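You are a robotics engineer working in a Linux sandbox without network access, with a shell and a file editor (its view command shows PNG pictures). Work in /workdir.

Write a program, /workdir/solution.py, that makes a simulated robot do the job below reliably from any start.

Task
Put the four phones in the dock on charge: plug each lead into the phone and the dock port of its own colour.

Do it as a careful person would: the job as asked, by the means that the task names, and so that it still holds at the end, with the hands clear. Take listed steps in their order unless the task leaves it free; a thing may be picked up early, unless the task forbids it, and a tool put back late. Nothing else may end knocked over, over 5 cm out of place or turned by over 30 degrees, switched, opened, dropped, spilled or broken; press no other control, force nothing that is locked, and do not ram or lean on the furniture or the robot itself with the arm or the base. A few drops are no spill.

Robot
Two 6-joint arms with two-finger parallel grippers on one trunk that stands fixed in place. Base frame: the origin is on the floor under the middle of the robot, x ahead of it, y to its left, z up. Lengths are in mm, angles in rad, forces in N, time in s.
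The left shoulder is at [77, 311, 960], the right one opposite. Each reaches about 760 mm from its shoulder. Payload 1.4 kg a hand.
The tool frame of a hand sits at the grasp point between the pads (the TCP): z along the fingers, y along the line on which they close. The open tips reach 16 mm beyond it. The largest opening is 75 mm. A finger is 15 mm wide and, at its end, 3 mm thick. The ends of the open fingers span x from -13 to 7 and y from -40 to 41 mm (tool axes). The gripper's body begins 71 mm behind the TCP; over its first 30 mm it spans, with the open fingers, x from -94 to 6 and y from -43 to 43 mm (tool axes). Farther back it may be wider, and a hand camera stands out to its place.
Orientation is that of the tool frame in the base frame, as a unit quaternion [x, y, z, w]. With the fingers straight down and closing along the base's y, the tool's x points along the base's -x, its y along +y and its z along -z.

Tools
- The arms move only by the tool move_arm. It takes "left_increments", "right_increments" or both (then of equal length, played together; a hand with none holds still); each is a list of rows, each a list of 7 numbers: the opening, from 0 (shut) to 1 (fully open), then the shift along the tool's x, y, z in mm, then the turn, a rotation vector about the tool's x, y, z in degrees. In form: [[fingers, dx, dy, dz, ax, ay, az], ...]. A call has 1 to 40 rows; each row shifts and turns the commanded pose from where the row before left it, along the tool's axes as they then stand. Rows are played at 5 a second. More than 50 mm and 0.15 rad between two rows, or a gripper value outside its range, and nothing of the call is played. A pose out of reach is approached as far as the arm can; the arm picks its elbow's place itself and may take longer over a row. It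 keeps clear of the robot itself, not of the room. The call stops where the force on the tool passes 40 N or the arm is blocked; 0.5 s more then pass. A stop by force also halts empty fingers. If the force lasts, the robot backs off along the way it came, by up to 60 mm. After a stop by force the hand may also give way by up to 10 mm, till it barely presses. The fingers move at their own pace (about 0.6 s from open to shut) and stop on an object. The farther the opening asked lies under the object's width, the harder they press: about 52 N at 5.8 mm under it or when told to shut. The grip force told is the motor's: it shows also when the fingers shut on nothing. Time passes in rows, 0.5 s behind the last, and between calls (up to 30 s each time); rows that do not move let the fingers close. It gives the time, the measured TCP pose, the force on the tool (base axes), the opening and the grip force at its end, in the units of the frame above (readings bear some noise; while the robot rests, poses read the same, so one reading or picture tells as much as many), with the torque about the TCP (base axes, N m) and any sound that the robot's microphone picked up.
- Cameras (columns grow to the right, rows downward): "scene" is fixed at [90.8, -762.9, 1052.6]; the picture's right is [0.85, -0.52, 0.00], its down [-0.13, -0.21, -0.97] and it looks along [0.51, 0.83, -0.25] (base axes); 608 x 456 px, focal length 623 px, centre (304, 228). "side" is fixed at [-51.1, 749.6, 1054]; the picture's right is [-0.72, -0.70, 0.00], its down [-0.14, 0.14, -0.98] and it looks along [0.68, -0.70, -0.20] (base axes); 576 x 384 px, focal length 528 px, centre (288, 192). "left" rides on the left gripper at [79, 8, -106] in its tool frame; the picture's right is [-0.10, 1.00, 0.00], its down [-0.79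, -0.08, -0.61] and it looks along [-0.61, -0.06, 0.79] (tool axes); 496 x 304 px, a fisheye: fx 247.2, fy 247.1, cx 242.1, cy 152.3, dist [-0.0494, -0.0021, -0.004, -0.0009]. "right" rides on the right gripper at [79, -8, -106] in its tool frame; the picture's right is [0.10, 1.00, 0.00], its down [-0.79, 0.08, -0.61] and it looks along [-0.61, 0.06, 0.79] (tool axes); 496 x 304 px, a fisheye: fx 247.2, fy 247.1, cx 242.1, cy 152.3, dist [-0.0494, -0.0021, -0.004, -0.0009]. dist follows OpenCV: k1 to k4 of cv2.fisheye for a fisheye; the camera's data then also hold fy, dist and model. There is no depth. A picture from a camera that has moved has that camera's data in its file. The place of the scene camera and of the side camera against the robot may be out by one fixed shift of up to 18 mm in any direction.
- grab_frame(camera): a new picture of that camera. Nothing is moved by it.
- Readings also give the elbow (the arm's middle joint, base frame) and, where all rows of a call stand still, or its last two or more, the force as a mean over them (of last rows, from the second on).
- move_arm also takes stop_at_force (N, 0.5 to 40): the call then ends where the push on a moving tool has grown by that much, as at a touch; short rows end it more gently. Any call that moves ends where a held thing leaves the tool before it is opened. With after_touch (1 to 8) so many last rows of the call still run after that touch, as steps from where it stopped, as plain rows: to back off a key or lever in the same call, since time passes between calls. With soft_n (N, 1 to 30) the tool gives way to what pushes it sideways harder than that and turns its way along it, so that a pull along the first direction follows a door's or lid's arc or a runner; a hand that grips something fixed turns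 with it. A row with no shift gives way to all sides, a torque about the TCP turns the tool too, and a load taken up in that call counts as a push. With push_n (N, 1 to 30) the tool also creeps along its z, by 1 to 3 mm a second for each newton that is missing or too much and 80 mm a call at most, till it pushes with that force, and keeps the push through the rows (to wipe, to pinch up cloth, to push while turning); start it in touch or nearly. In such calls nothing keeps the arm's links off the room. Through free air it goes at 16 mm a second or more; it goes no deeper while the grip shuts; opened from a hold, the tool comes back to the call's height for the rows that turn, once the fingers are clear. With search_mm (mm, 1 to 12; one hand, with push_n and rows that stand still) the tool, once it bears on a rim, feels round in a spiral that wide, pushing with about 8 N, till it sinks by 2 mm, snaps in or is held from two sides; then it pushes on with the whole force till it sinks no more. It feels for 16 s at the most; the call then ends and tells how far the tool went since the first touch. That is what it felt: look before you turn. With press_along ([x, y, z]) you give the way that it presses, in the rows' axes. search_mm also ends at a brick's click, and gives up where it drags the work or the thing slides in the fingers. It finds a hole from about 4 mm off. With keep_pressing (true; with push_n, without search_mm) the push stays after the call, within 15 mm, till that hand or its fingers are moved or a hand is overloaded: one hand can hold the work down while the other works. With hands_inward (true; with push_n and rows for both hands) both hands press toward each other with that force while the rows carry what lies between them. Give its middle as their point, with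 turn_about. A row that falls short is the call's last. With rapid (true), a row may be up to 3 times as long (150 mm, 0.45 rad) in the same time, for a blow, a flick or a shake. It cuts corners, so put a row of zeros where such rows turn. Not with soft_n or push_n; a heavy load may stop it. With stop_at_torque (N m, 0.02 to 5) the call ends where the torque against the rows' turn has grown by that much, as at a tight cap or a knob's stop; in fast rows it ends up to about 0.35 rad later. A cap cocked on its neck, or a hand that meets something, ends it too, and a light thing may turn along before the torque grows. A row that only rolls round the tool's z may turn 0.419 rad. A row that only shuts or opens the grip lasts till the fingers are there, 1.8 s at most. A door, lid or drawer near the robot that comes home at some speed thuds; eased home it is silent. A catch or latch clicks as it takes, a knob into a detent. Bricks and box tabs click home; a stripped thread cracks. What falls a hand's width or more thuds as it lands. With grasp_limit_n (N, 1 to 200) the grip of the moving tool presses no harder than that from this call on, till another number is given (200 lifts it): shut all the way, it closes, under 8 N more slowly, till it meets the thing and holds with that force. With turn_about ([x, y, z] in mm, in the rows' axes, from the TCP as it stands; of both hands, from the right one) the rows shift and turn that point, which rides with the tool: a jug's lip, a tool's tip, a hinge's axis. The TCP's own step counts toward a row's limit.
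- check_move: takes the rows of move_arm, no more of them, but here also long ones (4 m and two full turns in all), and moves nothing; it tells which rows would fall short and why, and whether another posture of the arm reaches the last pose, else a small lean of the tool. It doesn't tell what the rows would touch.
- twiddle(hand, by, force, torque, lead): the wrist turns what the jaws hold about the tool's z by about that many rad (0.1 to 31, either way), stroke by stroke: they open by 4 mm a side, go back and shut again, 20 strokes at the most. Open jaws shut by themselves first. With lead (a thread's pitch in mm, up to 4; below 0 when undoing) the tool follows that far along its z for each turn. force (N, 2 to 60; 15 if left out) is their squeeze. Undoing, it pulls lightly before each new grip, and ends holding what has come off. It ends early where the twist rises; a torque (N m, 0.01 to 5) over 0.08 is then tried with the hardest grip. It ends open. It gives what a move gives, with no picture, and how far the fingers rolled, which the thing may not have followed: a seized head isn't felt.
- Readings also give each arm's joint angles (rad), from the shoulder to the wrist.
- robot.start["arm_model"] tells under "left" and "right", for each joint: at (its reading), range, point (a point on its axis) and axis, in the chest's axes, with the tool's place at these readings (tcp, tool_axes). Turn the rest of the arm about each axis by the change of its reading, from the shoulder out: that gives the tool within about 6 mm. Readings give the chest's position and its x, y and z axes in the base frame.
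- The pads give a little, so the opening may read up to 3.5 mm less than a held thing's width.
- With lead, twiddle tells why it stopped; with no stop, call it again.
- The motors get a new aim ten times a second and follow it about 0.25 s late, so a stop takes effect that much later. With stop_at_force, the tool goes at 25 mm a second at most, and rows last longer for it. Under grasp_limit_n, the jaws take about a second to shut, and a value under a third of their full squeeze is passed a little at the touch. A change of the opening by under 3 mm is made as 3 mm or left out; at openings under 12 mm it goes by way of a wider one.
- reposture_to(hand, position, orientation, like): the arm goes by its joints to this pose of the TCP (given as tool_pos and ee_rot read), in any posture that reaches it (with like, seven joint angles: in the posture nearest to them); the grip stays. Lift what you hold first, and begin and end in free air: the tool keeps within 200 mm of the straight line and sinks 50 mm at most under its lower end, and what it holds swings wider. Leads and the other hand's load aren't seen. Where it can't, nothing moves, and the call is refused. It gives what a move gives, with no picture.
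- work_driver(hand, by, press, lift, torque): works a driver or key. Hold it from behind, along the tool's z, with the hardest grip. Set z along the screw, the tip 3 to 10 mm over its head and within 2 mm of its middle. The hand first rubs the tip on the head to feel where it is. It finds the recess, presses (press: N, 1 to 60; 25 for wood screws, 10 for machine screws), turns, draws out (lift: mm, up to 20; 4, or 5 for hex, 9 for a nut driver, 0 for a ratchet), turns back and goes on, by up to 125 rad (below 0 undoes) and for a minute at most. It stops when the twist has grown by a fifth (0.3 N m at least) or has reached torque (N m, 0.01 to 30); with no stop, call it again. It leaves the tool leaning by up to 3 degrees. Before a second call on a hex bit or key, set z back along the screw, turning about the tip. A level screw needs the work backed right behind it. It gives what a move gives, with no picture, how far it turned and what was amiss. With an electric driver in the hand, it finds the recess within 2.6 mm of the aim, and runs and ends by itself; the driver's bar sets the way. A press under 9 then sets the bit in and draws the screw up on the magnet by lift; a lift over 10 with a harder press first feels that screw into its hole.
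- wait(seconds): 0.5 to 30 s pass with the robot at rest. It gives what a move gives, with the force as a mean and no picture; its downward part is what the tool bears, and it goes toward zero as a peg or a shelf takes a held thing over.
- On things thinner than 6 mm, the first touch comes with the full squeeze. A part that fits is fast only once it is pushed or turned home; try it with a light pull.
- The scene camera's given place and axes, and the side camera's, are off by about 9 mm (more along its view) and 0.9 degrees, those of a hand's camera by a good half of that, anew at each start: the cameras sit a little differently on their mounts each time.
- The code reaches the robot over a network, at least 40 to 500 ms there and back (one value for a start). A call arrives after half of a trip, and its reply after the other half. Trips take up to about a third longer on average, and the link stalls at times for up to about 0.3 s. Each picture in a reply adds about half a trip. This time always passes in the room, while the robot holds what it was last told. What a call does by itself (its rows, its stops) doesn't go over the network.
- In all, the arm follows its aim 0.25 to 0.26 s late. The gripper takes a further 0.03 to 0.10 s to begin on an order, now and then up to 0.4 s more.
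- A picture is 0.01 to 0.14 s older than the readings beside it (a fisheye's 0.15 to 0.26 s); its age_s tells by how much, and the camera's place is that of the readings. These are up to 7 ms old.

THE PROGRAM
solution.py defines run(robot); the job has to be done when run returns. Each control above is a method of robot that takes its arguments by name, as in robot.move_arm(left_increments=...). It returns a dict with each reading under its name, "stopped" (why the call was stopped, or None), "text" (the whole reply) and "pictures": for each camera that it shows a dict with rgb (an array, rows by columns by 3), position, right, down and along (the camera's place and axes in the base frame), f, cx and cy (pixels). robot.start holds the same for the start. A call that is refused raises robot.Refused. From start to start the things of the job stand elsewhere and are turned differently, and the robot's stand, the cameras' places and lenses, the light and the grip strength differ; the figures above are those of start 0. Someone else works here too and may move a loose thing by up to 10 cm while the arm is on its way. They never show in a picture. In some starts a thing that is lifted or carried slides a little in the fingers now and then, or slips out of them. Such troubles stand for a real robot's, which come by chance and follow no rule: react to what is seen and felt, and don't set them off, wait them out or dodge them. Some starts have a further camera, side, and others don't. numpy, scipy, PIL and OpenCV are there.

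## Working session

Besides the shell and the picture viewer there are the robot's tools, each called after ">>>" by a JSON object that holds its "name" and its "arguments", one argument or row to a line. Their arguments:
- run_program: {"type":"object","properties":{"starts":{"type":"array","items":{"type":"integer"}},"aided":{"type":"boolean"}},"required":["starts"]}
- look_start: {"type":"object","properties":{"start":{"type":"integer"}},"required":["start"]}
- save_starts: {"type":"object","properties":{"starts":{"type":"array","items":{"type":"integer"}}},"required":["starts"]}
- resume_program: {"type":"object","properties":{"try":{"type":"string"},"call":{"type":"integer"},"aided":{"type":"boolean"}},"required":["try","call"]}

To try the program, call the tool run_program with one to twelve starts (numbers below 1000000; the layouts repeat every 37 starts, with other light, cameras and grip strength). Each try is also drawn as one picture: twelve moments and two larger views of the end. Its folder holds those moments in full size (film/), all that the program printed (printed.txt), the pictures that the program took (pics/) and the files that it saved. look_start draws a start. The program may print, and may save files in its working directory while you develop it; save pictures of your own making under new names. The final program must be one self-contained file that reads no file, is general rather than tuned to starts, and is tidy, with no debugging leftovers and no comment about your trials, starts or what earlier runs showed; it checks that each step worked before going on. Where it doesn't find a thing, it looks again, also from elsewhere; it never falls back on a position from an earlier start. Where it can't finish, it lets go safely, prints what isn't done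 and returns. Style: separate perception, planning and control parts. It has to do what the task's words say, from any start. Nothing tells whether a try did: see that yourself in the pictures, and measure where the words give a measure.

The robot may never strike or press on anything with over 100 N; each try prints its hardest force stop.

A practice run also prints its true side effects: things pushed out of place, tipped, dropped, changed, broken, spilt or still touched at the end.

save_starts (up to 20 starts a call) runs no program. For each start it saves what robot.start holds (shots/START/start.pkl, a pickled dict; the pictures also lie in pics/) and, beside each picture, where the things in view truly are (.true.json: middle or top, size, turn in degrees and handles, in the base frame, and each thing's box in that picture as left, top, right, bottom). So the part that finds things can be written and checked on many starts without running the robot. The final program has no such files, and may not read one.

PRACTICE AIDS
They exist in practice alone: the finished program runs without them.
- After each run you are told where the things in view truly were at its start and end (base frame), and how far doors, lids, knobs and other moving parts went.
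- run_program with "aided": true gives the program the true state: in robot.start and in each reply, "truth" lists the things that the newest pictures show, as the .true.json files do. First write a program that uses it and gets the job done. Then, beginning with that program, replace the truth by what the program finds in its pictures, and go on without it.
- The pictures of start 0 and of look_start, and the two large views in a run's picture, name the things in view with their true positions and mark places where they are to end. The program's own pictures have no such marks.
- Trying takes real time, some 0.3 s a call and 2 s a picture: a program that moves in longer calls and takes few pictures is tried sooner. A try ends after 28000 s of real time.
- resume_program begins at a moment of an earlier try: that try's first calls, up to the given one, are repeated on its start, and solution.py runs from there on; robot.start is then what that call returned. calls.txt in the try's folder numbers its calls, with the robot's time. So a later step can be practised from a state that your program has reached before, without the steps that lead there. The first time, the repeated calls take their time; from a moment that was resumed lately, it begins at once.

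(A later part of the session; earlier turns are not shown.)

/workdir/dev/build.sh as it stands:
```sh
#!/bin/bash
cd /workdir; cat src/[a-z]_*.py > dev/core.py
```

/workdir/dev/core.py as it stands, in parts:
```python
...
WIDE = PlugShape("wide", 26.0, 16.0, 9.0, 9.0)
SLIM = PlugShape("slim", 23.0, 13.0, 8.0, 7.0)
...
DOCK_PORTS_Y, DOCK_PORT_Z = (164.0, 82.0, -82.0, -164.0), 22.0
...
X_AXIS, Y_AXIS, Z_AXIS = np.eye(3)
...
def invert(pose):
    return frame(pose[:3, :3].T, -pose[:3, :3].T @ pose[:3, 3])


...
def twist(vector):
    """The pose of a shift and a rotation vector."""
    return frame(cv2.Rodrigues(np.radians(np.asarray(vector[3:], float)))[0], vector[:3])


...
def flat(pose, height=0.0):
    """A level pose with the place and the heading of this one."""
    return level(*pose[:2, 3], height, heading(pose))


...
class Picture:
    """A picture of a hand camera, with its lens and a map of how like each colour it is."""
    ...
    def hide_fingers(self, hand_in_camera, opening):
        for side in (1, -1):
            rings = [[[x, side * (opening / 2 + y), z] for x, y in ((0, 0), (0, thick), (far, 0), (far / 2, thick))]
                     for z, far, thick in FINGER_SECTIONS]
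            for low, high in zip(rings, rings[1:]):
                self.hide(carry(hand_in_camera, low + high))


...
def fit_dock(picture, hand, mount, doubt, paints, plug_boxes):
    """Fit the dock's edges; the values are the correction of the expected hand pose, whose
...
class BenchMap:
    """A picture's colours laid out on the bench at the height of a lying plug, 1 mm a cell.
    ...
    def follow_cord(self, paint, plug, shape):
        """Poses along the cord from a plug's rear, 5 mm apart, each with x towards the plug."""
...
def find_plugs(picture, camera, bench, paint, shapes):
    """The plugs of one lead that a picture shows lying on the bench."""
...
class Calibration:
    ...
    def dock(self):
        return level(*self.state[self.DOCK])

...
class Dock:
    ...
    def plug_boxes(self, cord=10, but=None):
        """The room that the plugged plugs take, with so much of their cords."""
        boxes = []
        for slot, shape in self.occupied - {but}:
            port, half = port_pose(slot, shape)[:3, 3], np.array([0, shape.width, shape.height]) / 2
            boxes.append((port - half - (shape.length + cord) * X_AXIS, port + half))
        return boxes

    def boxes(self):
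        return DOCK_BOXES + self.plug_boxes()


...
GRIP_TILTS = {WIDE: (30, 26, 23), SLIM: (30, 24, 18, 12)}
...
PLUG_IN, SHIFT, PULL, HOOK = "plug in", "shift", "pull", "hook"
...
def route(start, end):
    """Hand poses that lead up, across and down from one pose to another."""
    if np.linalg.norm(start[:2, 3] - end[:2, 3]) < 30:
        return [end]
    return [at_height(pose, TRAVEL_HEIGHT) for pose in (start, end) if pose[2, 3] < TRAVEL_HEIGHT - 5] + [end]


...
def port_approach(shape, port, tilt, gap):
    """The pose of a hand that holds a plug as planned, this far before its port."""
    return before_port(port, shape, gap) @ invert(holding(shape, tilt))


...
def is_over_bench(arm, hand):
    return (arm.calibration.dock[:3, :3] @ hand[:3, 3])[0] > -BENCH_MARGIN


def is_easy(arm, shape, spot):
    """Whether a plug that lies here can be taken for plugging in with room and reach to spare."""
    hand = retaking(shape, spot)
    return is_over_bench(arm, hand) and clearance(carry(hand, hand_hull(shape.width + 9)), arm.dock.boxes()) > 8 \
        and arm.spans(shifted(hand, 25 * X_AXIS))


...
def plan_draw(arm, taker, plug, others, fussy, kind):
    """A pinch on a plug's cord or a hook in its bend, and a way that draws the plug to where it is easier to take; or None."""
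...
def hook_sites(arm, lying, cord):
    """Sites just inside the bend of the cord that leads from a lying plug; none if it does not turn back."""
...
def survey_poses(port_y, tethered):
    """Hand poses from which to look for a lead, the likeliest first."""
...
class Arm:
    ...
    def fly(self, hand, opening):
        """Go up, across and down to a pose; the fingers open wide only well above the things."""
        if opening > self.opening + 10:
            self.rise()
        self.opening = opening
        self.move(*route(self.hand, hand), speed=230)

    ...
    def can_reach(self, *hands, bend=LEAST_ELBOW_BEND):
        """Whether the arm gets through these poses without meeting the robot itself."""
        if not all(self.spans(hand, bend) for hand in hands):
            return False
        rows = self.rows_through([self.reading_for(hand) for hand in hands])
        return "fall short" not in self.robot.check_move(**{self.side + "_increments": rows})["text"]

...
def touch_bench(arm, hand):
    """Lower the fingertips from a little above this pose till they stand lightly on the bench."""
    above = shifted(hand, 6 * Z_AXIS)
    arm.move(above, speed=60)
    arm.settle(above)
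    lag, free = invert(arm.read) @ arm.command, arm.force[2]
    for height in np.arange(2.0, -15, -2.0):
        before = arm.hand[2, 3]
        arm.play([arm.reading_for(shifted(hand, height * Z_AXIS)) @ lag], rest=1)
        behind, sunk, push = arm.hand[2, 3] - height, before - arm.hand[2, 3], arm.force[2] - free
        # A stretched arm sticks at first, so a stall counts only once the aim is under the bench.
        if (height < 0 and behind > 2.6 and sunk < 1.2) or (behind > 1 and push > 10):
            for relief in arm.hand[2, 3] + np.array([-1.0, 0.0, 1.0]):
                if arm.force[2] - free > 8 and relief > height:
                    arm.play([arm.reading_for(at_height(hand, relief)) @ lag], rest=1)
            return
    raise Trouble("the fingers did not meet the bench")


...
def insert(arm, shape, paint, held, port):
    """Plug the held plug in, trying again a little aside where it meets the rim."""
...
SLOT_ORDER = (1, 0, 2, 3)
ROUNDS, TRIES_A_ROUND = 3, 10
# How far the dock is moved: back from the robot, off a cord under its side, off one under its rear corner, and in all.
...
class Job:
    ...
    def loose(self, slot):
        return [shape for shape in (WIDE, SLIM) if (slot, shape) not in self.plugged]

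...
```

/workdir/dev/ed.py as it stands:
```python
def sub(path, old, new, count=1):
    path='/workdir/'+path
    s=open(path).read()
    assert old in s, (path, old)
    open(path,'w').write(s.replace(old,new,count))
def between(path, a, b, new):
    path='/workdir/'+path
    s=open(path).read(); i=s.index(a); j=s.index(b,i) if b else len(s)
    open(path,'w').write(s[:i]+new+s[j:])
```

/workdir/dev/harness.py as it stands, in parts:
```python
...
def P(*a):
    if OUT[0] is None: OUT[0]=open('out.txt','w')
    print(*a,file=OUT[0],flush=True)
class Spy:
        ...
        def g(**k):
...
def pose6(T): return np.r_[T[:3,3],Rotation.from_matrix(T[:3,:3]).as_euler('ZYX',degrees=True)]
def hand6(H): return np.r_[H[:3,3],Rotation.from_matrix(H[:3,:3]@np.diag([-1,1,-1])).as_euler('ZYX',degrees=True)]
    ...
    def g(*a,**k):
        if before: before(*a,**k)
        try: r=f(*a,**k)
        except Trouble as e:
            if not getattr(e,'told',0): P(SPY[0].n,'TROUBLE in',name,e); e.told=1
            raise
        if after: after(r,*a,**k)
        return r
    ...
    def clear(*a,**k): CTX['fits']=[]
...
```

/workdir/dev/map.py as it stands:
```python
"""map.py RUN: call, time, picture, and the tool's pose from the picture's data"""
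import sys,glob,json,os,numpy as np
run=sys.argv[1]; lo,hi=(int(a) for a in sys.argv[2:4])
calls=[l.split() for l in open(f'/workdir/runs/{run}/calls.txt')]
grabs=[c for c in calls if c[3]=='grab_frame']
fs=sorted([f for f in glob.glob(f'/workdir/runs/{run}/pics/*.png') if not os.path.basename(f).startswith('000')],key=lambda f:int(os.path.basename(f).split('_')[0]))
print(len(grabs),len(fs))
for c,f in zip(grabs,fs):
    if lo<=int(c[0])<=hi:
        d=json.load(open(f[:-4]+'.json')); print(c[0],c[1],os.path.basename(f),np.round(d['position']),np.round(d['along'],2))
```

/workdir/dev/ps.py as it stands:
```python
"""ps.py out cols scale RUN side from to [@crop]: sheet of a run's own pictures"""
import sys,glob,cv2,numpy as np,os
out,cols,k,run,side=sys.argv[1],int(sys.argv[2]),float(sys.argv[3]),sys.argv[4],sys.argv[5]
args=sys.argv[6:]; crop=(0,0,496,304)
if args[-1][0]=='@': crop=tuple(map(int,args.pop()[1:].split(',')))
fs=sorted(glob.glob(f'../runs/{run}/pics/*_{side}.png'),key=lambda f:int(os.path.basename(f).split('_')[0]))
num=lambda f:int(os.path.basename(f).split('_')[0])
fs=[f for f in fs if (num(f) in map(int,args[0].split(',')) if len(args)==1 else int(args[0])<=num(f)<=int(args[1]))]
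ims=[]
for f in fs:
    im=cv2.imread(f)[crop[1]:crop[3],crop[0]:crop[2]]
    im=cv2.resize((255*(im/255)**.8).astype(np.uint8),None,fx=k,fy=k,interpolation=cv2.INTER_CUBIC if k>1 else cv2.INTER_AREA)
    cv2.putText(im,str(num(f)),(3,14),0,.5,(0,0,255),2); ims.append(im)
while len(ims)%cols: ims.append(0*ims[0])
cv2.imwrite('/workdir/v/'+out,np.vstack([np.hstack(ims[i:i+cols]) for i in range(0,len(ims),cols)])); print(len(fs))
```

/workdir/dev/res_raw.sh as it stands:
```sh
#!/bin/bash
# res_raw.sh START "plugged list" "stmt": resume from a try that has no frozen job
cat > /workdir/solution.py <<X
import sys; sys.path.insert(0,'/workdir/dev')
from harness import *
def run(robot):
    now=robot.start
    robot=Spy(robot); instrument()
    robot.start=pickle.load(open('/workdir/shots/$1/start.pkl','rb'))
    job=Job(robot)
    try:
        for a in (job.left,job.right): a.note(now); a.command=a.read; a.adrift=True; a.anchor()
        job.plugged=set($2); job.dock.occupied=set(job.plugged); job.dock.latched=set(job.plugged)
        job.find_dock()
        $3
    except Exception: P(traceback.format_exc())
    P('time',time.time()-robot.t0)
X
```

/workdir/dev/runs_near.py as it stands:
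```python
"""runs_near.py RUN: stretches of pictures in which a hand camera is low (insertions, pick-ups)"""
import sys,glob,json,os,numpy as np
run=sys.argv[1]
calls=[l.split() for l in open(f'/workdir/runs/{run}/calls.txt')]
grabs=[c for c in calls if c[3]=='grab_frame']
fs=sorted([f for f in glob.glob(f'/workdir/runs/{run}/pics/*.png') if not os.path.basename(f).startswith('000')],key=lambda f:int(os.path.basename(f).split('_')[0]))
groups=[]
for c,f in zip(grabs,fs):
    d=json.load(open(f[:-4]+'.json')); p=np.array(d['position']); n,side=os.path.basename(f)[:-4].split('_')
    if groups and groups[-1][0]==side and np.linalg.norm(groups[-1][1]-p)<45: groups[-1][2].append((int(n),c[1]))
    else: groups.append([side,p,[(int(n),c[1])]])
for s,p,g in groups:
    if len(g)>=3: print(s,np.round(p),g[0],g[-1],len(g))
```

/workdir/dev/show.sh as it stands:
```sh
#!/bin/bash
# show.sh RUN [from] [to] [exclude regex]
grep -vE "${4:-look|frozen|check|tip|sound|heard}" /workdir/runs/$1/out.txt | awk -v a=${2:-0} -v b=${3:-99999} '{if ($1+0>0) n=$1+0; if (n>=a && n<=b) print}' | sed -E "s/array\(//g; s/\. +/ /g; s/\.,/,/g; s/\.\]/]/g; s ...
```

```bash
cd /workdir && cat > dev/why.py <<'E'
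"""dev only: tells why plan_draw rejects"""
from harness import *
import core, collections
def explain():
    th=core.tight_hands
    def th2(arm,plug,sites,width,opening,fussy):
        r=list(th(arm,plug,sites,width,opening,fussy))
        P('     sites',[pose6(s)[[0,1,3]].round(0) for s in sites][:8],'hands',[hand6(h).round(0) for h in r]); return r
    core.tight_hands=th2
    ws=core.way_to_spot; C=collections.Counter()
    def ws2(arm,taker,shape,hand,end,spot,hull,heights):
        r=ws(arm,taker,shape,hand,end,spot,hull,heights)
        C['ok' if r else 'edge' if not is_over_bench(arm,end) else 'hard' if not is_easy(taker,shape,spot) else 'way']+=1
        return r
    core.way_to_spot=ws2
    pd=core.plan_draw
    def pd2(*a):
        C.clear(); r=pd(*a); P('     counts',dict(C)); return r
    core.plan_draw=pd2
E
bash dev/res_raw.sh 377 "[(0,WIDE),(0,SLIM),(1,WIDE),(1,SLIM)]" "import why; why.explain(); P('dock',pose6(job.right.calibration.dock),'shoulder',job.right.shoulder); job.connect(2)"; sed -n 328,346p runs/096_start377/calls.txt
```

```text
328 441.2 s check_move
329 444.7 s move_arm
330 444.8 s grab_frame
331 445.1 s check_move
332 447.7 s move_arm
333 447.9 s check_move
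334 450.1 s move_arm
335 450.2 s grab_frame
336 451.7 s check_move
337 452.9 s check_move
338 453.0 s check_move
339 453.1 s check_move
340 454.2 s check_move
341 454.4 s check_move
342 454.4 s check_move
343 457.8 s move_arm
344 457.9 s grab_frame
345 458.0 s check_move
346 460.0 s move_arm
```

>>> {"name": "resume_program", "arguments": {
  "try": "096_start377",
  "call": 334
}}

```text
start 377: the program ran to its end; ended at 744 s after 223 calls; force stops 0; side effects: none; picture: runs/098_start377/film.png
truly, at the start (base frame, mm): yellow lead middle [501.0, 459.0, 722.0]; wide yellow plug middle [589.0, 453.0, 724.0], turned -108.0 degrees; slim yellow plug middle [577.0, 413.0, 724.0], turned -108.0 degrees; purple lead middle [427.0, 392.0, 722.0]; wide purple plug middle [514.0, 382.0, 724.0], turned -110.0 degrees; slim purple plug middle [500.0, 342.0, 724.0], turned -110.0 degrees; green lead middle [675.0, -98.0, 722.0]; wide green plug middle [761.0, -78.0, 724.0], turned -91.0 degrees; slim green plug middle [761.0, -120.0, 724.0], turned -91.0 degrees; orange lead middle [455.0, -267.0, 722.0]; wide orange plug middle [522.0, -210.0, 724.0], turned -63.0 degrees; slim orange plug middle [541.0, -247.0, 724.0], turned -63.0 degrees
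truly, at the end (base frame, mm): yellow lead middle [399.0, 248.0, 735.0]; wide yellow plug middle [478.0, 279.0, 742.0], turned -87.0 degrees; slim yellow plug middle [480.0, 238.0, 771.0], turned -87.0 degrees; purple lead middle [404.0, 166.0, 733.0]; wide purple plug middle [482.0, 197.0, 742.0], turned -87.0 degrees; slim purple plug middle [484.0, 157.0, 771.0], turned -87.0 degrees; green lead middle [412.0, 51.0, 739.0]; wide green plug middle [491.0, 33.0, 742.0], turned -87.0 degrees; slim green plug middle [489.0, 75.0, 771.0], turned -87.0 degrees; orange lead middle [455.0, -267.0, 722.0]; wide orange plug middle [522.0, -210.0, 724.0], turned -63.0 degrees; slim orange plug middle [541.0, -247.0, 724.0], turned -63.0 degrees; orange phone middle [573.0, -4.0, 771.0], turned -86.0 degrees; yellow phone middle [562.0, 242.0, 771.0], turned -87.0 degrees; green phone middle [571.0, 79.0, 771.0], turned -87.0 degrees; curing lamp key middle [745.0, 390.0, 784.0], slid to -0.0 (shut 0.0, open 2.0)
truly, parts that move: curing lamp key slides from 0 (shut) to 2 (open) mm: -0 at the start, -0 to -0 on the way, -0 at the end
```

```bash
cd /workdir && cp dev/core.py solution.py; W=330 bash dev/show.sh 098_start377 0 110 "frozen|tip|sound|heard" | head -70
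```

```text
 look 11 left [-27 94 147 1 -4 1] [-1.3 -5.4 3.5 -1 1.2 -0.7] (197, 0.73)
20 located left [495.4 119.3 712.8 3.7 0 0.5 0.6 0 0.7 -0.1] [-0 1.5 -6.5]
 look 31 right [-41 -114 126 1 -18 2] [7.3 1.5 24.3 -1.7 -4.2 -1.1] (222, 0.82)
40 located right [519.7 117.8 702.3 2.6 0.4 1 0.7 -5.2 1.3 2.2] [-0.5 -6.1 -0.1]
dock [519.7 117.8 702.3 2.6 0 0 ] shoulder [-478.4 -396.3 216.9]
== connect 2 t 23
42 takers llllrrrr
 45 plugs green [(wide, [266, -210, 4, -2], 0.8, 427), (slim, [264, -252, 4, -1], 0.83, 419)]
 45 plan grip wide fussy None
 sites [[244, -210, -2], [254, -210, -2], [262, -210, 178], [252, -210, 178]] hands []
 46 plan shift wide fussy None
 sites [[217, -209, -2], [207, -208, -7], [197, -206, -7], [188, -205, -12], [178, -203, -12], [168, -201, -12], [158, -199, -12], [148, -197, -12]] hands []
 46 plan pull wide fussy None
 counts {}
 46 plan grip wide None
 sites [[244, -210, -2], [254, -210, -2], [262, -210, 178], [252, -210, 178]] hands []
 47 plan shift wide None
 sites [[217, -209, -2], [207, -208, -7], [197, -206, -7], [188, -205, -12], [178, -203, -12], [168, -201, -12], [158, -199, -12], [148, -197, -12]] hands []
 47 plan pull wide None
 counts {}
 47 plan grip slim fussy None
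 47 plan grip slim None
 sites [[126, -219, -2], [126, -219, 16]] hands [[126, -219, 0, 16, -40, 0], [126, -219, 0, -9, -39, 12], [126, -219, 0, 8, -39, 12]]
 50 plan hook wide fussy None
 counts {hard: 96, edge: 30}
 sites [[126, -219, -2], [126, -219, 16]] hands [[126, -219, 0, 16, -40, 0], [126, -219, 0, -9, -39, 12], [126, -219, 0, 8, -39, 12]]
 55 plan hook wide [126 -219 0 16 -40 0] 0 [-89 -255 0 16 -40 0]
 counts {hard: 79, ok: 1}
 look 57 right [126 -219 28 16 -40 0] [0 0 0 0 0 0] None
 64 touch [126.2 -219.4 2.2 16.1 -40 -0.2] aim [125.8 -219.1] [-9.5 -3.3 6.6]
67 raked [-76.9 -252.2 31.7 15.3 -42.5 0.2] [-0.2 0.1 -1.9]
 72 plugs green [(wide, [72, -217, 4, 8], 0.84, 297), (slim, [73, -258, 3, 7], 0.89, 290)]
 72 plan grip wide fussy None
 sites [[50, -220, 8], [60, -219, 8], [68, -217, -172], [58, -219, -172]] hands [[50, -220, 2, 5, -18, 9], [50, -220, 2, 3, -30, 10], [60, -219, 2, 3, -30, 10]]
 78 plan shift wide fussy [50 -220 2 5 -18 9] 25.0 [50 -230 2 5 -18 9]
 look 80 right [50 -226 31 5 -18 9] [1 -4.9 0.1 0.1 0 0.2] (134, 0.76)
 80 plugs green [(slim, [74, -259, 3, 6], 0.87, 173), (wide, [73, -218, 3, 6], 0.78, 178)]
 87 touch [48 -220.3 3.6 3.1 -17.3 9.1] aim [48.4 -220.3] [-1.1 -2 4.1]
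89 picked wide w 15.1 [-0.2 -0.9 -0.4] (0.68, 0.68)
 95 touch [50.9 -230.1 4.2 5 -17.9 9.4] aim [50 -230] [-4.6 -1.3 4.2]
97 put down [50 -230 2.4 5.1 -17.8 9.5]
 102 plugs green [(wide, [73, -224, 4, 9], 0.83, 295), (slim, [73, -258, 4, 7], 0.86, 289)]
 103 grip [51 -228 0 9 -30 -0] 30.0
 105 plugs green [(slim, [74, -259, 3, 4], 0.75, 167), (wide, [75, -225, 3, 7], 0.79, 171)]
```

```bash
cd /workdir && ls runs/098_start377 | head -20; sed -n 429,450p solution.py; sed -n 710,782p solution.py; cat runs/096_start377/pics/402_right.json | head -c 600; sed -n 120,160p dev/harness.py
```

```text
011_left.pkl
014_left.pkl
017_left.pkl
020_left.pkl
031_right.pkl
034_right.pkl
037_right.pkl
040_right.pkl
045_right.pkl
057_right.pkl
072_right.pkl
080_right.pkl
088_right.pkl
102_right.pkl
105_right.pkl
113_right.pkl
123_left.pkl
127_right.pkl
130_right.pkl
134_right.pkl
def fit_dock(picture, hand, mount, doubt, paints, plug_boxes):
    """Fit the dock's edges; the values are the correction of the expected hand pose, whose
    covariance is doubt."""
    outline = dock_outline(paints, (hand @ mount)[:3, 3], plug_boxes)
    if len(outline.points) < 30:
        return None
    spread = 2 * np.sqrt(np.diag(doubt)) + 0.3

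    def place(values):
        return invert(hand @ twist(values) @ mount)

    fit = fit_outline(picture, outline, place, spread)
    start, scatter = np.zeros(6), np.linalg.cholesky(doubt + 1e-4 * np.eye(6))
    if fit.share < 0.75:
        random = np.random.default_rng(0)
        for size, blur in ((1.3, 3.0), (0.5, 1.5), (0.2, 0.8)):
            trials = start + size * random.normal(size=(1500, 6)) @ scatter.T
            shown = score_dock_poses(picture, np.array([place(trial) for trial in trials]), blur)
            start = trials[shown[:, np.arange(4), paints].sum(axis=1).argmax()]
        fit = max(fit, fit_outline(picture, outline, place, spread, start, (5, 3, 2, 1.5)), key=lambda f: f.inliers)
    return fit if fit.share > 0.58 and fit.inliers > 35 else None

class Calibration:
    """Where the hand truly is against the dock, given the joint readings: a Kalman filter.

    Its state is the dock's place and yaw in the base frame, the offsets of the joints, the
    offset of the hand, and a passing offset of the hand that fades as the arm moves on.
    """

    DOCK, JOINTS, HAND, PASSING = slice(0, 4), slice(4, 10), slice(10, 16), slice(16, 22)
    PASSING_SPREAD = np.repeat([1.5, 0.6], 3)

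    def __init__(self, chain, dock):
        self.chain = chain
        self.state = np.r_[dock[:3, 3], heading(dock), np.zeros(18)]
        spread = np.r_[30, 30, 10, 8, 1.5, 1.5, 1.5, 4, 4, 4, 3, 3, 3, 1, 1, 1, self.PASSING_SPREAD]
        self.covariance = np.diag(spread ** 2.0)

    @property
    def dock(self):
        return level(*self.state[self.DOCK])

    def hand(self, angles, state=None):
        state = self.state if state is None else state
        arm = self.chain.forward(angles + np.radians(state[self.JOINTS]))[0]
        return invert(level(*state[self.DOCK])) @ arm @ twist(state[self.HAND] + state[self.PASSING])

    def angles(self, hand, near):
        """The readings at which the hand has this pose, and by how much they miss it."""
        target = self.dock @ hand @ invert(twist(self.state[self.HAND] + self.state[self.PASSING]))
        return self.chain.inverse(target, near, np.radians(self.state[self.JOINTS]))

    def slopes(self, angles):
        back = invert(self.hand(angles))
        return np.stack([untwist(back @ self.hand(angles, self.state + 0.01 * step)) / 0.01
                         for step in np.eye(len(self.state))], axis=1)

    def doubt(self, angles):
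        """The covariance of the hand's pose, in its own axes."""
        slopes = self.slopes(angles)
        return slopes @ self.covariance @ slopes.T

    def travel(self, distance):
        fading = np.ones(len(self.state))
        fading[self.PASSING] = np.exp(-distance / 200)
        self.state *= fading
        self.covariance *= np.outer(fading, fading)
        self.covariance[self.PASSING, self.PASSING] += np.diag((1 - fading[self.PASSING] ** 2) * self.PASSING_SPREAD ** 2)

    def loosen(self, play):
        """Allow for the hand to have given way by about this much, unseen by the motors."""
        self.covariance[self.PASSING, self.PASSING] += np.diag(np.repeat([play, play / 3], 3) ** 2)

    def loosen_dock(self, play):
        """Allow for the dock to have slid by about this much."""
        self.covariance[self.DOCK, self.DOCK] += np.diag([play, play, 0, play / 3]) ** 2

    def shift_dock(self, by):
        """Allow for the dock to have been pushed about this far, along its own axes."""
        self.state[:3] = carry(self.dock, by)
        self.loosen_dock(4.0)

    def absorb(self, angles, hand, information):
        """Take in a measured pose of the hand, with the information in it (in the hand's axes)."""
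        before = self.state.copy()
        for _ in range(2):
            slopes = self.slopes(angles)
            surprise = untwist(invert(self.hand(angles)) @ hand) + slopes @ (self.state - before)
            shared = self.covariance @ slopes.T
            gain = shared @ np.linalg.solve(np.eye(6) + information @ slopes @ shared, information)
            self.state = before + gain @ surprise
        self.covariance -= gain @ shared.T
        self.covariance = (self.covariance + self.covariance.T) / 2


{"position": [436.2, -190.5, 965.9], "right": [-0.1749, 0.9841, -0.0289], "down": [0.6099, 0.1313, 0.7816], "along": [0.773, 0.119, -0.6232], "f": 247.2, "cx": 242.1, "cy": 152.3, "fy": 247.1, "dist": [-0.0494, -0.0021, -0.004, -0.0009], "model": "fisheye", "age_s": 0.223}    wrap(core,'line_up',lambda r,a,shape,held,aim:P('  ',N(),'lined up',tipinfo(a,shape,held,aim),CTX['sight'],a.force,*tr(a,shape,aim)))
    def prepush(a,shape,held,aim,pu): CTX['push']=(shape,held,aim)
    def pushed(r,a,shape,held,aim,pu): CTX['push']=None; P('  ',N(),'pushed',r,a.force,*tr(a,shape,aim))
    wrap(core,'push_in',pushed,prepush)
    def looked(r,a,*x,**k):
        if CTX.get('push'):
            shape,held,aim=CTX['push']; P('      ',N(),'tip',tipinfo(a,shape,held,aim),'F',a.force,*tr(a,shape,aim))
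    wrap(Arm,'look',looked)
    for n in ('insert','examine_plug','grasp_in_port','check_hold','sight_dock','close_on'): wrap(core,n)
    wrap(core,'put_down',lambda r,a,way:P(N(),'put down',hand6(way[-1])))
    wrap(core,'pinch_cord',lambda r,a,g:P(N(),'pinched',a.width))
    def settled(r,a,*x,**k):
        if CTX.get('push'):
            shape,held,aim=CTX['push']; P('      ',N(),'tip~',tipinfo(a,shape,held,aim)[:3],'F',a.force)
    wrap(Arm,'settle',settled)
    wrap(core,'find_seated_plug',lambda r,p,c,shape,paint,port:P(N(),'seated',shape.name,COLOURS[paint],r and round(r,1),shares(),*([lead_truth(paint)] if SPY[0].T else [])),clear)
    wrap(Job,'approach_lead'); wrap(Job,'recover',None,lambda j:(P('-- recover'),CTX.update(push=None)))
    wrap(Job,'connect',None,lambda j,slot,*a,**k:j.loose(slot) and (P('== connect',slot,'t',round(time.time()-SPY[0].t0)),freeze('job%03d'%N(),j)))
    wrap(Job,'advance',None,lambda j,*a,**k:freeze('job%03d'%N(),j))
    wrap(Job,'finish',lambda r,j:P('FINISHED',len(j.plugged),'calls',N(),'clock',SPY[0].last['clock']))
```

```bash
cd /workdir && ls runs/098_start377/job*; cat > dev/o377.py <<'E'
import sys,json,copy; sys.path.insert(0,'/workdir/dev')
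from harness import *
import glob
d=pickle.load(open('/workdir/runs/098_start377/045_right.pkl','rb'))
job=pickle.load(open(sorted(glob.glob('/workdir/runs/098_start377/job*'))[0],'rb'))['job']
arm=job.right
class R:
    def check_move(s,**k): return {'text':''}
arm.robot=R(); arm.angles=d['angles']; arm.read=arm.command=d['read']
p0=Picture(d['data'])
def load(n):
    f='/workdir/runs/096_start377/pics/%d_right'%n
    j=json.load(open(f+'.json')); j['rgb']=cv2.imread(f+'.png')[...,::-1]
    p=Picture(j); p.hide_fingers(invert(d['mount']),75)
    hand=d['hand']@invert(d['read'])@p.read_pose@invert(arm.given_mount)
    fit=fit_dock(p,hand,d['mount'],np.diag([3,3,3,1,1,1.])**2,d['paints'],arm.dock.plug_boxes())
    if fit: hand=hand@twist(fit.values)
    return p,hand,fit
if __name__=='__main__':
  for n in (375,402,567,595):
    p,hand,fit=load(n); cam=hand@d['mount']
    b=BenchMap(p,cam,arm.dock.boxes(),cam[:3,3]+140*X_AXIS,260)
    pl=find_plugs(p,cam,b,2,[WIDE,SLIM])
    print(n,fit and round(fit.share,2),[(l.shape.name,pose6(l.pose)[:4].round(0),round(l.distance)) for l in pl])
    for l in pl:
        cord=b.follow_cord(2,l.pose,l.shape)
        hs=hook_sites(arm,flat(l.pose,4),cord)
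        print('  ',l.shape.name,[tuple(pose6(s)[:2].round(0).astype(int).tolist()) for s in cord[::3]],'hook',[pose6(s)[[0,1,3]].round(0) for s in hs])
        others=[o for o in pl if o is not l]
        print('     ',[(k,g and hand6(g.hand).round(0)) for k in (PULL,HOOK) for g in [plan_draw(arm,arm,l,others,False,k)]])
E
python3 dev/o377.py
```

```text
runs/098_start377/job042.pkl
runs/098_start377/job067.pkl
runs/098_start377/job097.pkl
runs/098_start377/job168.pkl
375 0.8 [('wide', array([ 267., -211.,    4.,   -2.]), 451), ('slim', array([ 265., -253.,    4.,   -2.]), 444)]
   wide [(228, -210), (213, -209), (198, -208), (183, -205), (169, -202), (154, -199), (139, -196), (125, -200), (113, -208), (110, -223), (114, -237), (121, -250)] hook [array([ 126., -223.,   -2.]), array([ 126., -223.,   16.])]
      [('pull', None), ('hook', array([ 126., -223.,    0.,   -2.,  -40.,    0.]))]
   slim [(229, -252), (214, -252), (199, -251), (184, -251), (169, -251), (154, -252), (139, -250), (125, -246), (114, -236), (109, -222), (105, -208), (101, -193)] hook []
      [('pull', array([ 149., -251.,    0.,   -7.,  -40.,   -0.])), ('hook', None)]
402 0.77 [('wide', array([ 264., -209.,    4.,   -1.]), 435), ('slim', array([ 262., -251.,    4.,   -1.]), 426)]
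   wide [(225, -208), (210, -208), (195, -206), (180, -203), (166, -200), (151, -197), (136, -195), (122, -199), (111, -209), (108, -224), (114, -238), (127, -246)] hook [array([ 124., -219.,   -1.]), array([ 124., -219.,   16.])]
      [('pull', None), ('hook', array([ 124., -219.,    0.,   16.,  -40.,    0.]))]
   slim [(226, -250), (211, -249), (196, -248), (181, -249), (166, -250), (151, -250), (136, -247), (122, -243), (111, -233), (108, -219), (110, -204), (112, -189)] hook []
      [('pull', array([ 146., -249.,    0.,   -6.,  -40.,    0.])), ('hook', None)]
567 0.75 [('wide', array([ 262., -208.,    4.,    0.]), 444), ('slim', array([ 259., -250.,    3.,    1.]), 435)]
   wide [(223, -208), (208, -207), (194, -205), (179, -204), (164, -203), (149, -202), (134, -200), (119, -199), (104, -198), (89, -197), (74, -195), (59, -194)] hook []
      [('pull', None), ('hook', None)]
   slim [(223, -250), (208, -247), (194, -245), (179, -242), (164, -240), (149, -238), (134, -235), (120, -233), (105, -230), (90, -228), (75, -226), (60, -223)] hook []
      [('pull', array([ 154., -238.,    2.,  -17.,  -39.,   12.])), ('hook', None)]
595 0.77 [('wide', array([ 262., -208.,    4.,    1.]), 443), ('slim', array([ 258., -249.,    3.,    2.]), 433)]
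   wide [(223, -208), (208, -207), (193, -206), (178, -205), (163, -204), (148, -203), (133, -202), (118, -200), (104, -197), (89, -195), (74, -193), (59, -190)] hook []
      [('pull', None), ('hook', None)]
   slim [(222, -251), (207, -250), (193, -247), (178, -244), (163, -241), (149, -238), (134, -236), (119, -233), (104, -230), (90, -227), (75, -225), (60, -222)] hook []
      [('pull', array([ 154., -239.,    2.,  -18.,  -39.,   12.])), ('hook', None)]
```

```bash
cd /workdir && sed -i 's/for n in (375,402,567,595)/for n in (397,)/' dev/o377.py && python3 dev/o377.py; sed -n 514,526p runs/096_start377/calls.txt; grep -n "def approach_lead" -A26 src/f_job.py; python3 dev/runs_near.py 096_start374; python3 dev/runs_near.py 096_start373
```

```text
397 0.73 [('wide', array([ 269., -212.,    5.,   -2.]), 441), ('slim', array([ 267., -255.,    4.,   -2.]), 434)]
   wide [(230, -211), (215, -210), (200, -208), (185, -205), (171, -202), (156, -199), (141, -197), (126, -199), (114, -208), (110, -222), (115, -237), (126, -246)] hook [array([ 126., -223.,   -2.]), array([ 126., -223.,   16.])]
      [('pull', None), ('hook', array([ 126., -223.,    0.,   -2.,  -40.,    0.]))]
   slim [(231, -253), (216, -252), (202, -250), (187, -252), (172, -253), (157, -252), (142, -251), (127, -247), (115, -239), (111, -224), (112, -210), (115, -195)] hook []
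      [('pull', array([ 162., -253.,    2.,   -9.,  -39.,   12.])), ('hook', None)]
514 682.8 s check_move
515 684.6 s move_arm
516 684.7 s grab_frame
517 685.2 s check_move
518 687.3 s move_arm
519 687.4 s grab_frame
520 689.1 s check_move
521 690.3 s check_move
522 691.7 s check_move
523 693.8 s move_arm
524 693.9 s check_move
525 696.7 s move_arm
526 696.8 s grab_frame
156:    def approach_lead(self, arm, slot, fussy):
157-        """Find a lead's loose plugs and hover over the best grip. Returns it, or None."""
158-        sightings, poses = [], survey_poses(DOCK_PORTS_Y[slot], len(self.loose(slot)) == 1)
159-        park(arm.partner)
160-        for pose in poses:
161-            arm.fly_near(pose)
162-            known = self.look_for_lead(arm, slot, sightings)
163-            for _ in range(5):
164-                if len(known) < len(self.loose(slot)) and pose is not poses[-1]:
165-                    break
166-                grip = next(filter(self.is_worth_trying, self.grips(arm, slot, known, fussy)), None)
167-                if grip is None:
168-                    return None
169-                arm.fly(shifted(grip.hand, HOVER_HEIGHT * Z_AXIS), grip.opening)
170-                if grip.kind in (PLUG_IN, SHIFT):
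171-                    known = self.look_for_lead(arm, slot, sightings, grip.plug)
172-                    grip = follow_plug(arm, grip, known.get(grip.plug.shape))
173-                if grip:
174-                    return grip
175-        return None
176-
177-    def let_go_in_port(self, slot, shape):
178-        arm = self.takers[slot, shape]
179-        self.dock.occupied.add((slot, shape))
180-        arm.set_opening(shape.width + 8)
181-        park(arm.partner)
182-        arm.move(shifted(arm.hand, HOVER_HEIGHT * Z_AXIS), speed=60)
left [417. 273. 814.] (85, '84.5') (102, '100.2') 3
left [303. 216. 813.] (158, '197.6') (175, '215.2') 3
left [234. 107. 821.] (190, '254.2') (211, '272.2') 8
left [290. 186. 819.] (331, '416.8') (347, '433.6') 3
left [275. 170. 820.] (421, '532.0') (438, '551.1') 3
left [275. 170. 818.] (456, '578.9') (475, '599.1') 3
left [246. 184. 820.] (516, '680.7') (534, '697.8') 7
left [254. 266. 810.] (573, '763.5') (583, '772.2') 4
right [ 350. -224.  820.] (618, '822.4') (631, '835.7') 3
right [217. -30. 816.] (650, '882.7') (664, '896.9') 5
right [ 308. -184.  841.] (688, '930.4') (713, '958.7') 4
right [214.  11. 819.] (750, '1017.2') (775, '1041.6') 7
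right [ 191. -154.  806.] (824, '1131.0') (850, '1156.2') 7
right [ 233. -181.  819.] (873, '1192.4') (891, '1213.9') 3
right [206. -72. 819.] (903, '1236.8') (940, '1272.4') 12
right [242. -78. 859.] (942, '1274.6') (946, '1280.7') 3
right [308. -92. 967.] (961, '1303.6') (968, '1309.3') 3
right [ 250. -161.  838.] (974, '1318.9') (994, '1341.9') 3
right [ 196. -138.  817.] (1027, '1401.1') (1043, '1419.4') 3
right [236. -77. 866.] (1058, '1444.1') (1106, '1490.3') 17
right [316. -92. 968.] (1119, '1511.8') (1125, '1517.8') 3
right [ 243. -167.  820.] (1159, '1562.5') (1184, '1591.2') 4
right [ 250. -154.  843.] (1206, '1618.2') (1220, '1633.8') 3
right [ 230. -156.  844.] (1241, '1660.1') (1257, '1677.9') 3
right [ 247. -164.  823.] (1274, '1704.8') (1290, '1722.7') 3
right [ 260. -154.  843.] (1311, '1750.2') (1327, '1767.9') 3
left [242. 136. 805.] (1422, '1898.7') (1438, '1915.0') 5
right [ 258. -199.  820.] (1460, '1954.6') (1478, '1975.0') 3
right [208. -80. 821.] (1492, '1999.5') (1513, '2020.7') 7
left [214. 182. 818.] (142, '153.6') (163, '170.8') 6
left [212. 267. 809.] (211, '235.9') (225, '246.5') 5
left [223. 223. 809.] (227, '247.6') (240, '258.9') 4
left [215. 264. 820.] (288, '343.5') (306, '358.5') 6
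left [214. 345. 807.] (350, '423.8') (374, '443.5') 8
right [210.  47. 813.] (459, '567.0') (474, '580.1') 5
right [207.  86. 821.] (546, '676.0') (562, '689.6') 5
right [197. -81. 808.] (652, '828.5') (663, '838.0') 4
right [202.   1. 820.] (718, '912.1') (730, '922.7') 5
right [296.  22. 965.] (764, '965.4') (770, '969.4') 3
```

```bash
cd /workdir && awk 'NF>4' runs/096_start373/calls.txt | head; awk 'NF>4' runs/096_start374/calls.txt | head; grep -n "reposture" runs/096_start373/calls.txt runs/096_start374/calls.txt; grep -n "def grips" -A22 src/f_job.py
```

```text
runs/096_start373/calls.txt:550:550 741.1 s reposture_to
runs/096_start373/calls.txt:555:555 748.2 s reposture_to
runs/096_start374/calls.txt:896:896 1295.4 s reposture_to
runs/096_start374/calls.txt:955:955 1384.3 s reposture_to
runs/096_start374/calls.txt:1158:1158 1635.8 s reposture_to
runs/096_start374/calls.txt:1163:1163 1643.0 s reposture_to
133:    def grips(self, arm, slot, known, fussy):
134-        """The ways to go on with a lead's lying plugs, the best first; None for those that don't work.
135-
136-        The plug next to the dock should go first: the cord keeps its bend, and so it lies down without a loop.
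137-        A plug that is the other arm's to take is only brought within its reach.
138-        """
139-        plugs, movable = sorted(known.values(), key=lambda plug: abs(plug.pose[1, 3])), []
140-        for plug, uncrowded in itertools.product(plugs, (True, False) if fussy else (False,)):
141-            taker, port = self.takers[slot, plug.shape], port_pose(slot, plug.shape)
142-            if taker is arm:
143-                yield plan_grip(arm, plug, port, uncrowded)
144-                if not arm.can_reach(*route(arm.hand, port_approach(plug.shape, port, GRIP_TILTS[plug.shape][-1], 4))):
145-                    continue
146-            elif is_easy(taker, plug.shape, flat(plug.pose, plug.shape.height / 2)):
147-                return
148-            movable.append((arm, taker, plug, [other for other in plugs if other is not plug], uncrowded))
149-            yield plan_shift(*movable[-1])
150-            yield plan_draw(*movable[-1], PULL)
151-        yield from (plan_draw(*move, HOOK) for move in movable)
152-
153-    def is_worth_trying(self, grip):
154-        return grip is not None and sum(old.kind == grip.kind and coincide(old.plug, grip.plug) for old in self.tried) < 2
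155-
```

```bash
cd /workdir && sed -n 534,551p runs/096_start373/calls.txt | tr '\n' ';'; echo; python3 dev/map.py 096_start373 500 570; python3 dev/map.py 096_start374 872 900; python3 dev/map.py 096_start374 1130 1160; cd dev; python3 ps.py c373.png 3 0.85 096_start373 right 575 625
```

```text
534 718.8 s check_move;535 721.0 s move_arm;536 721.0 s grab_frame;537 722.5 s check_move;538 725.3 s move_arm;539 725.4 s grab_frame;540 727.0 s check_move;541 732.2 s move_arm;542 732.2 s grab_frame;543 732.8 s check_move;544 735.3 s move_arm;545 736.3 s move_arm;546 737.2 s move_arm;547 738.2 s move_arm;548 739.2 s move_arm;549 740.4 s move_arm;550 741.1 s reposture_to;551 741.2 s check_move;
134 134
501 678.6 549_right.png [218.  85. 840.] [ 0.93  0.01 -0.37]
504 680.7 553_right.png [220.  84. 839.] [ 0.93  0.02 -0.37]
511 687.7 560_right.png [226.  86. 839.] [ 0.93  0.01 -0.37]
513 689.6 562_right.png [230.  86. 839.] [ 0.93  0.   -0.36]
527 710.4 576_right.png [299.  23. 961.] [ 0.57  0.02 -0.82]
530 713.5 579_right.png [ 318. -156.  993.] [ 0.61  0.02 -0.8 ]
533 717.2 583_right.png [ 374. -120.  982.] [ 0.73  0.02 -0.68]
536 721.0 586_right.png [ 370. -223.  982.] [ 0.72  0.01 -0.69]
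539 725.4 589_right.png [303. -73. 995.] [ 0.38  0.03 -0.92]
542 732.2 592_right.png [ 222. -264.  820.] [ 0.71  0.57 -0.41]
558 751.3 608_left.png [264. 237. 984.] [ 0.65 -0.08 -0.75]
563 757.1 614_right.png [ 319. -161.  993.] [ 0.6   0.02 -0.8 ]
566 760.8 617_right.png [ 376. -120.  981.] [ 0.73  0.02 -0.69]
569 764.6 620_right.png [ 373. -221.  980.] [ 0.72  0.01 -0.69]
258 258
873 1265.4 932_right.png [235. -77. 850.] [ 0.89 -0.08 -0.44]
875 1267.2 934_right.png [235. -77. 850.] [ 0.9  -0.08 -0.44]
877 1268.9 936_right.png [236. -77. 850.] [ 0.9  -0.08 -0.44]
879 1270.7 938_right.png [236. -77. 850.] [ 0.89 -0.08 -0.44]
881 1272.4 940_right.png [237. -77. 850.] [ 0.89 -0.08 -0.44]
883 1274.6 942_right.png [242. -78. 859.] [ 0.87 -0.08 -0.49]
885 1277.3 944_right.png [232. -76. 841.] [ 0.92 -0.09 -0.37]
887 1280.7 946_right.png [249. -80. 867.] [ 0.83 -0.08 -0.56]
258 258
1130 1604.3 1193_left.png [292. 154. 986.] [ 0.65 -0.18 -0.74]
1135 1610.8 1199_right.png [ 299. -167.  994.] [ 0.42  0.01 -0.91]
1142 1618.2 1206_right.png [ 250. -154.  843.] [ 0.63  0.55 -0.55]
1150 1626.6 1214_right.png [ 248. -153.  814.] [ 0.65  0.52 -0.55]
1156 1633.8 1220_right.png [ 250. -149.  815.] [ 0.65  0.52 -0.56]
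10
```

View /workdir/v/c373.png

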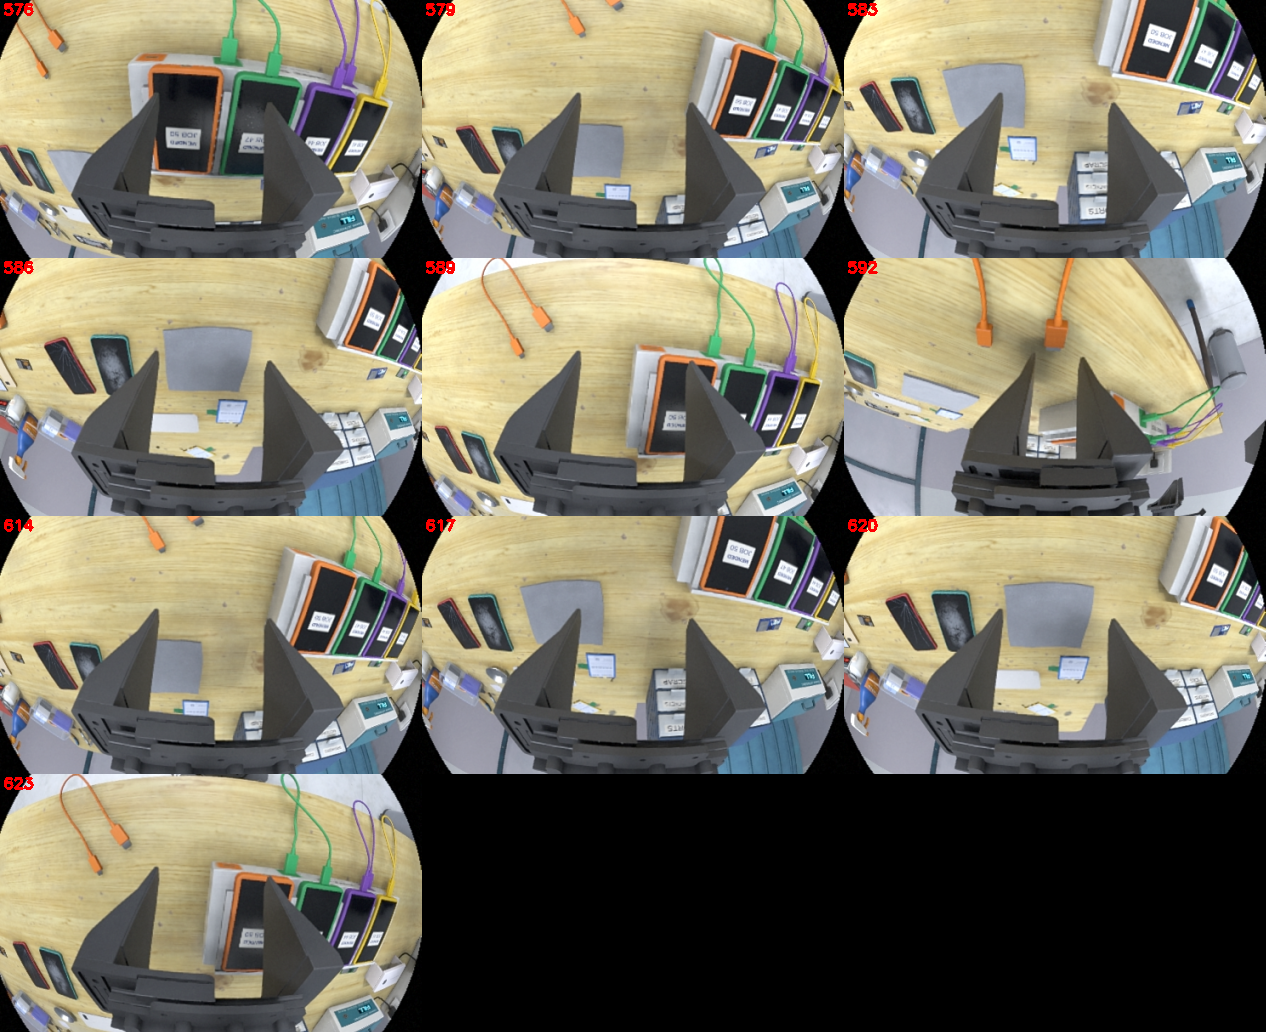

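```bash
cd /workdir && python3 - <<'E'
import sys; sys.path.insert(0,'dev')
from ed import *
sub('src/f_job.py','''                if not arm.can_reach(*route(arm.hand, port_approach(plug.shape, port, GRIP_TILTS[plug.shape][-1], 4))):
                    continue
''','''                approaches = (port_approach(plug.shape, port, tilt, 4) for tilt in reversed(GRIP_TILTS[plug.shape]))
                if not any(arm.can_reach(*route(arm.hand, hand)) for hand in approaches):
                    continue
''')
sub('src/f_job.py','''hover over the best grip. Returns it, or None."""
        sightings, poses = [], survey_poses(DOCK_PORTS_Y[slot], len(self.loose(slot)) == 1)
''','''hover over the best grip. Returns it, or None if a few views show none."""
        sightings, poses, vain_views = [], survey_poses(DOCK_PORTS_Y[slot], len(self.loose(slot)) == 1), 0
''')
sub('src/f_job.py','''                if grip is None:
                    return None
                arm.fly(''','''                if grip is None:
                    vain_views += 1
                    break
                arm.fly(''')
sub('src/f_job.py','''                if grip:
                    return grip
        return None
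''','''                if grip:
                    return grip
            if vain_views == VAIN_VIEWS:
                break
        return None
''')
sub('src/f_job.py','ROUNDS, TRIES_A_ROUND = 3, 10','ROUNDS, TRIES_A_ROUND, VAIN_VIEWS = 3, 10, 3')
E
bash dev/build.sh; diff dev/core.py bak/core_095.py
cat > solution.py <<'E'
import numpy as np
from scipy.spatial.transform import Rotation
def run(robot):
    r=robot.start
    def show(r): print(np.round(r['right_tool_pos'],1),r['right_force'],r['right_ft_torque'],r['right_elbow'],r.get('stopped'))
    show(r); print(r['right_joint angles'])
    g=r['right_gripper_width']/75
    for step in (4,2,2,2,2,2,2):
        d=Rotation.from_quat(r['right_ee_rot']).inv().apply([0,0,-step]).tolist()
        r=robot.move_arm(right_increments=[[g,*d,0,0,0],[g,0,0,0,0,0,0]]); show(r)
        if r['stopped']: break
E
```

```text
1782c1782
< ROUNDS, TRIES_A_ROUND, VAIN_VIEWS = 3, 10, 3
---
> ROUNDS, TRIES_A_ROUND = 3, 10
1919,1920c1919
<                 approaches = (port_approach(plug.shape, port, tilt, 4) for tilt in reversed(GRIP_TILTS[plug.shape]))
<                 if not any(arm.can_reach(*route(arm.hand, hand)) for hand in approaches):
---
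>                 if not arm.can_reach(*route(arm.hand, port_approach(plug.shape, port, GRIP_TILTS[plug.shape][-1], 4))):
1933,1934c1932,1933
<         """Find a lead's loose plugs and hover over the best grip. Returns it, or None if a few views show none."""
<         sightings, poses, vain_views = [], survey_poses(DOCK_PORTS_Y[slot], len(self.loose(slot)) == 1), 0
---
>         """Find a lead's loose plugs and hover over the best grip. Returns it, or None."""
>         sightings, poses = [], survey_poses(DOCK_PORTS_Y[slot], len(self.loose(slot)) == 1)
1944,1945c1943
<                     vain_views += 1
<                     break
---
>                     return None
1952,1953d1949
<             if vain_views == VAIN_VIEWS:
<                 break
```

>>> {"name": "resume_program", "arguments": {
  "try": "096_start373",
  "call": 544
}}

```text
start 373: the program ran to its end; ended at 740 s after 5 calls; force stops 1, the hardest at 49 N; side effects: none; picture: runs/099_start373/film.png
truly, at the start (base frame, mm): yellow lead middle [345.0, 436.0, 722.0]; wide yellow plug middle [424.0, 474.0, 724.0], turned -78.0 degrees; slim yellow plug middle [433.0, 433.0, 724.0], turned -78.0 degrees; purple lead middle [410.0, 351.0, 722.0]; wide purple plug middle [494.0, 377.0, 724.0], turned -86.0 degrees; slim purple plug middle [497.0, 336.0, 724.0], turned -86.0 degrees; green lead middle [414.0, -127.0, 722.0]; wide green plug middle [497.0, -98.0, 724.0], turned -85.0 degrees; slim green plug middle [502.0, -140.0, 724.0], turned -85.0 degrees; orange lead middle [282.0, -249.0, 722.0]; wide orange plug middle [346.0, -189.0, 724.0], turned -61.0 degrees; slim orange plug middle [367.0, -226.0, 724.0], turned -61.0 degrees; yellow phone middle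 [447.0, 245.0, 771.0], turned -93.0 degrees; orange phone middle [435.0, -1.0, 771.0], turned -93.0 degrees; purple phone middle [443.0, 163.0, 771.0], turned -93.0 degrees; green phone middle [439.0, 81.0, 771.0], turned -93.0 degrees
truly, at the end (base frame, mm): yellow lead middle [284.0, 268.0, 738.0]; wide yellow plug middle [367.0, 290.0, 742.0], turned -93.0 degrees; slim yellow plug middle [365.0, 248.0, 771.0], turned -93.0 degrees; purple lead middle [281.0, 186.0, 737.0]; wide purple plug middle [363.0, 208.0, 742.0], turned -93.0 degrees; slim purple plug middle [361.0, 167.0, 771.0], turned -93.0 degrees; green lead middle [280.0, 50.0, 743.0]; wide green plug middle [355.0, 44.0, 742.0], turned -93.0 degrees; slim green plug middle [358.0, 85.0, 771.0], turned -93.0 degrees; orange lead middle [277.0, -253.0, 722.0]; wide orange plug middle [328.0, -184.0, 724.0], turned -54.0 degrees; slim orange plug middle [367.0, -226.0, 724.0], turned -63.0 degrees; curing lamp key middle [595.0, 390.0, 784.0], slid to -0.0 (shut 0.0, open 2.0); yellow phone middle [447.0, 245.0, 771.0], turned -93.0 degrees; ultraviolet curing lamp middle [595.0, 430.0, 752.0], turned -90.0 degrees; orange phone middle [435.0, -2.0, 771.0], turned -93.0 degrees
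truly, parts that move: curing lamp key slides from 0 (shut) to 2 (open) mm: -0 at the start, -0 to -0 on the way, -0 at the end
[ 318.2 -192.1  741.3] [-1.1, 0.4, 0.7] [-0.03, -0.02, -0.05] [164.0, -260.1, 1208.0] None
[0.37, 0.353, 0.0, 2.639, -0.33, 1.466, -0.234]
[ 318.7 -191.9  736.8] [0.1, 0.0, 1.4] [-0.03, 0.02, 0.04] [169.0, -257.9, 1204.9] None
[ 318.7 -191.9  735.2] [-3.7, -0.4, 8.8] [0.08, 0.03, 0.02] [171.0, -257.1, 1205.1] None
[ 318.2 -191.8  734.3] [-9.1, -4.7, 29.0] [0.07, 0.02, 0.08] [171.9, -257.0, 1203.9] None
[ 316.4 -192.2  731.8] [-13.5, -5.6, 34.9] [-0.02, -0.11, 0.09] [175.1, -255.8, 1203.1] None
[ 317.9 -191.7  734.4] [-6.6, -3.7, 23.8] [-0.31, -0.17, -0.11] [171.9, -257.0, 1203.9] stopped in row 2 (right hand): the force on the tool passed its limit at 49 N (the readings are from after the stop); the commanded pose is now the measured one
```

```bash
cd /workdir && f=$(grep -l "def touch_bench" src/*.py) && python3 - "$f" <<'E'
import sys; sys.path.insert(0,'dev')
from ed import *
sub(sys.argv[1],'''        # A stretched arm sticks at first, so a stall counts only once the aim is under the bench.
        if (height < 0 and behind > 2.6 and sunk < 1.2) or (behind > 1 and push > 10):
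''','''        # A stretched arm sticks at first, so a stall counts only once the aim is under the bench; a folded one hardly stalls.
        if (height < 0 and behind > 2.6 and sunk < 1.2) or push > (10 if behind > 1 else 18):
''')
E
bash dev/build.sh && cp dev/core.py solution.py && python3 -m py_compile solution.py && cp dev/core.py bak/core_100.py && cp -r src bak/src_100
```

```text
(no output)
```

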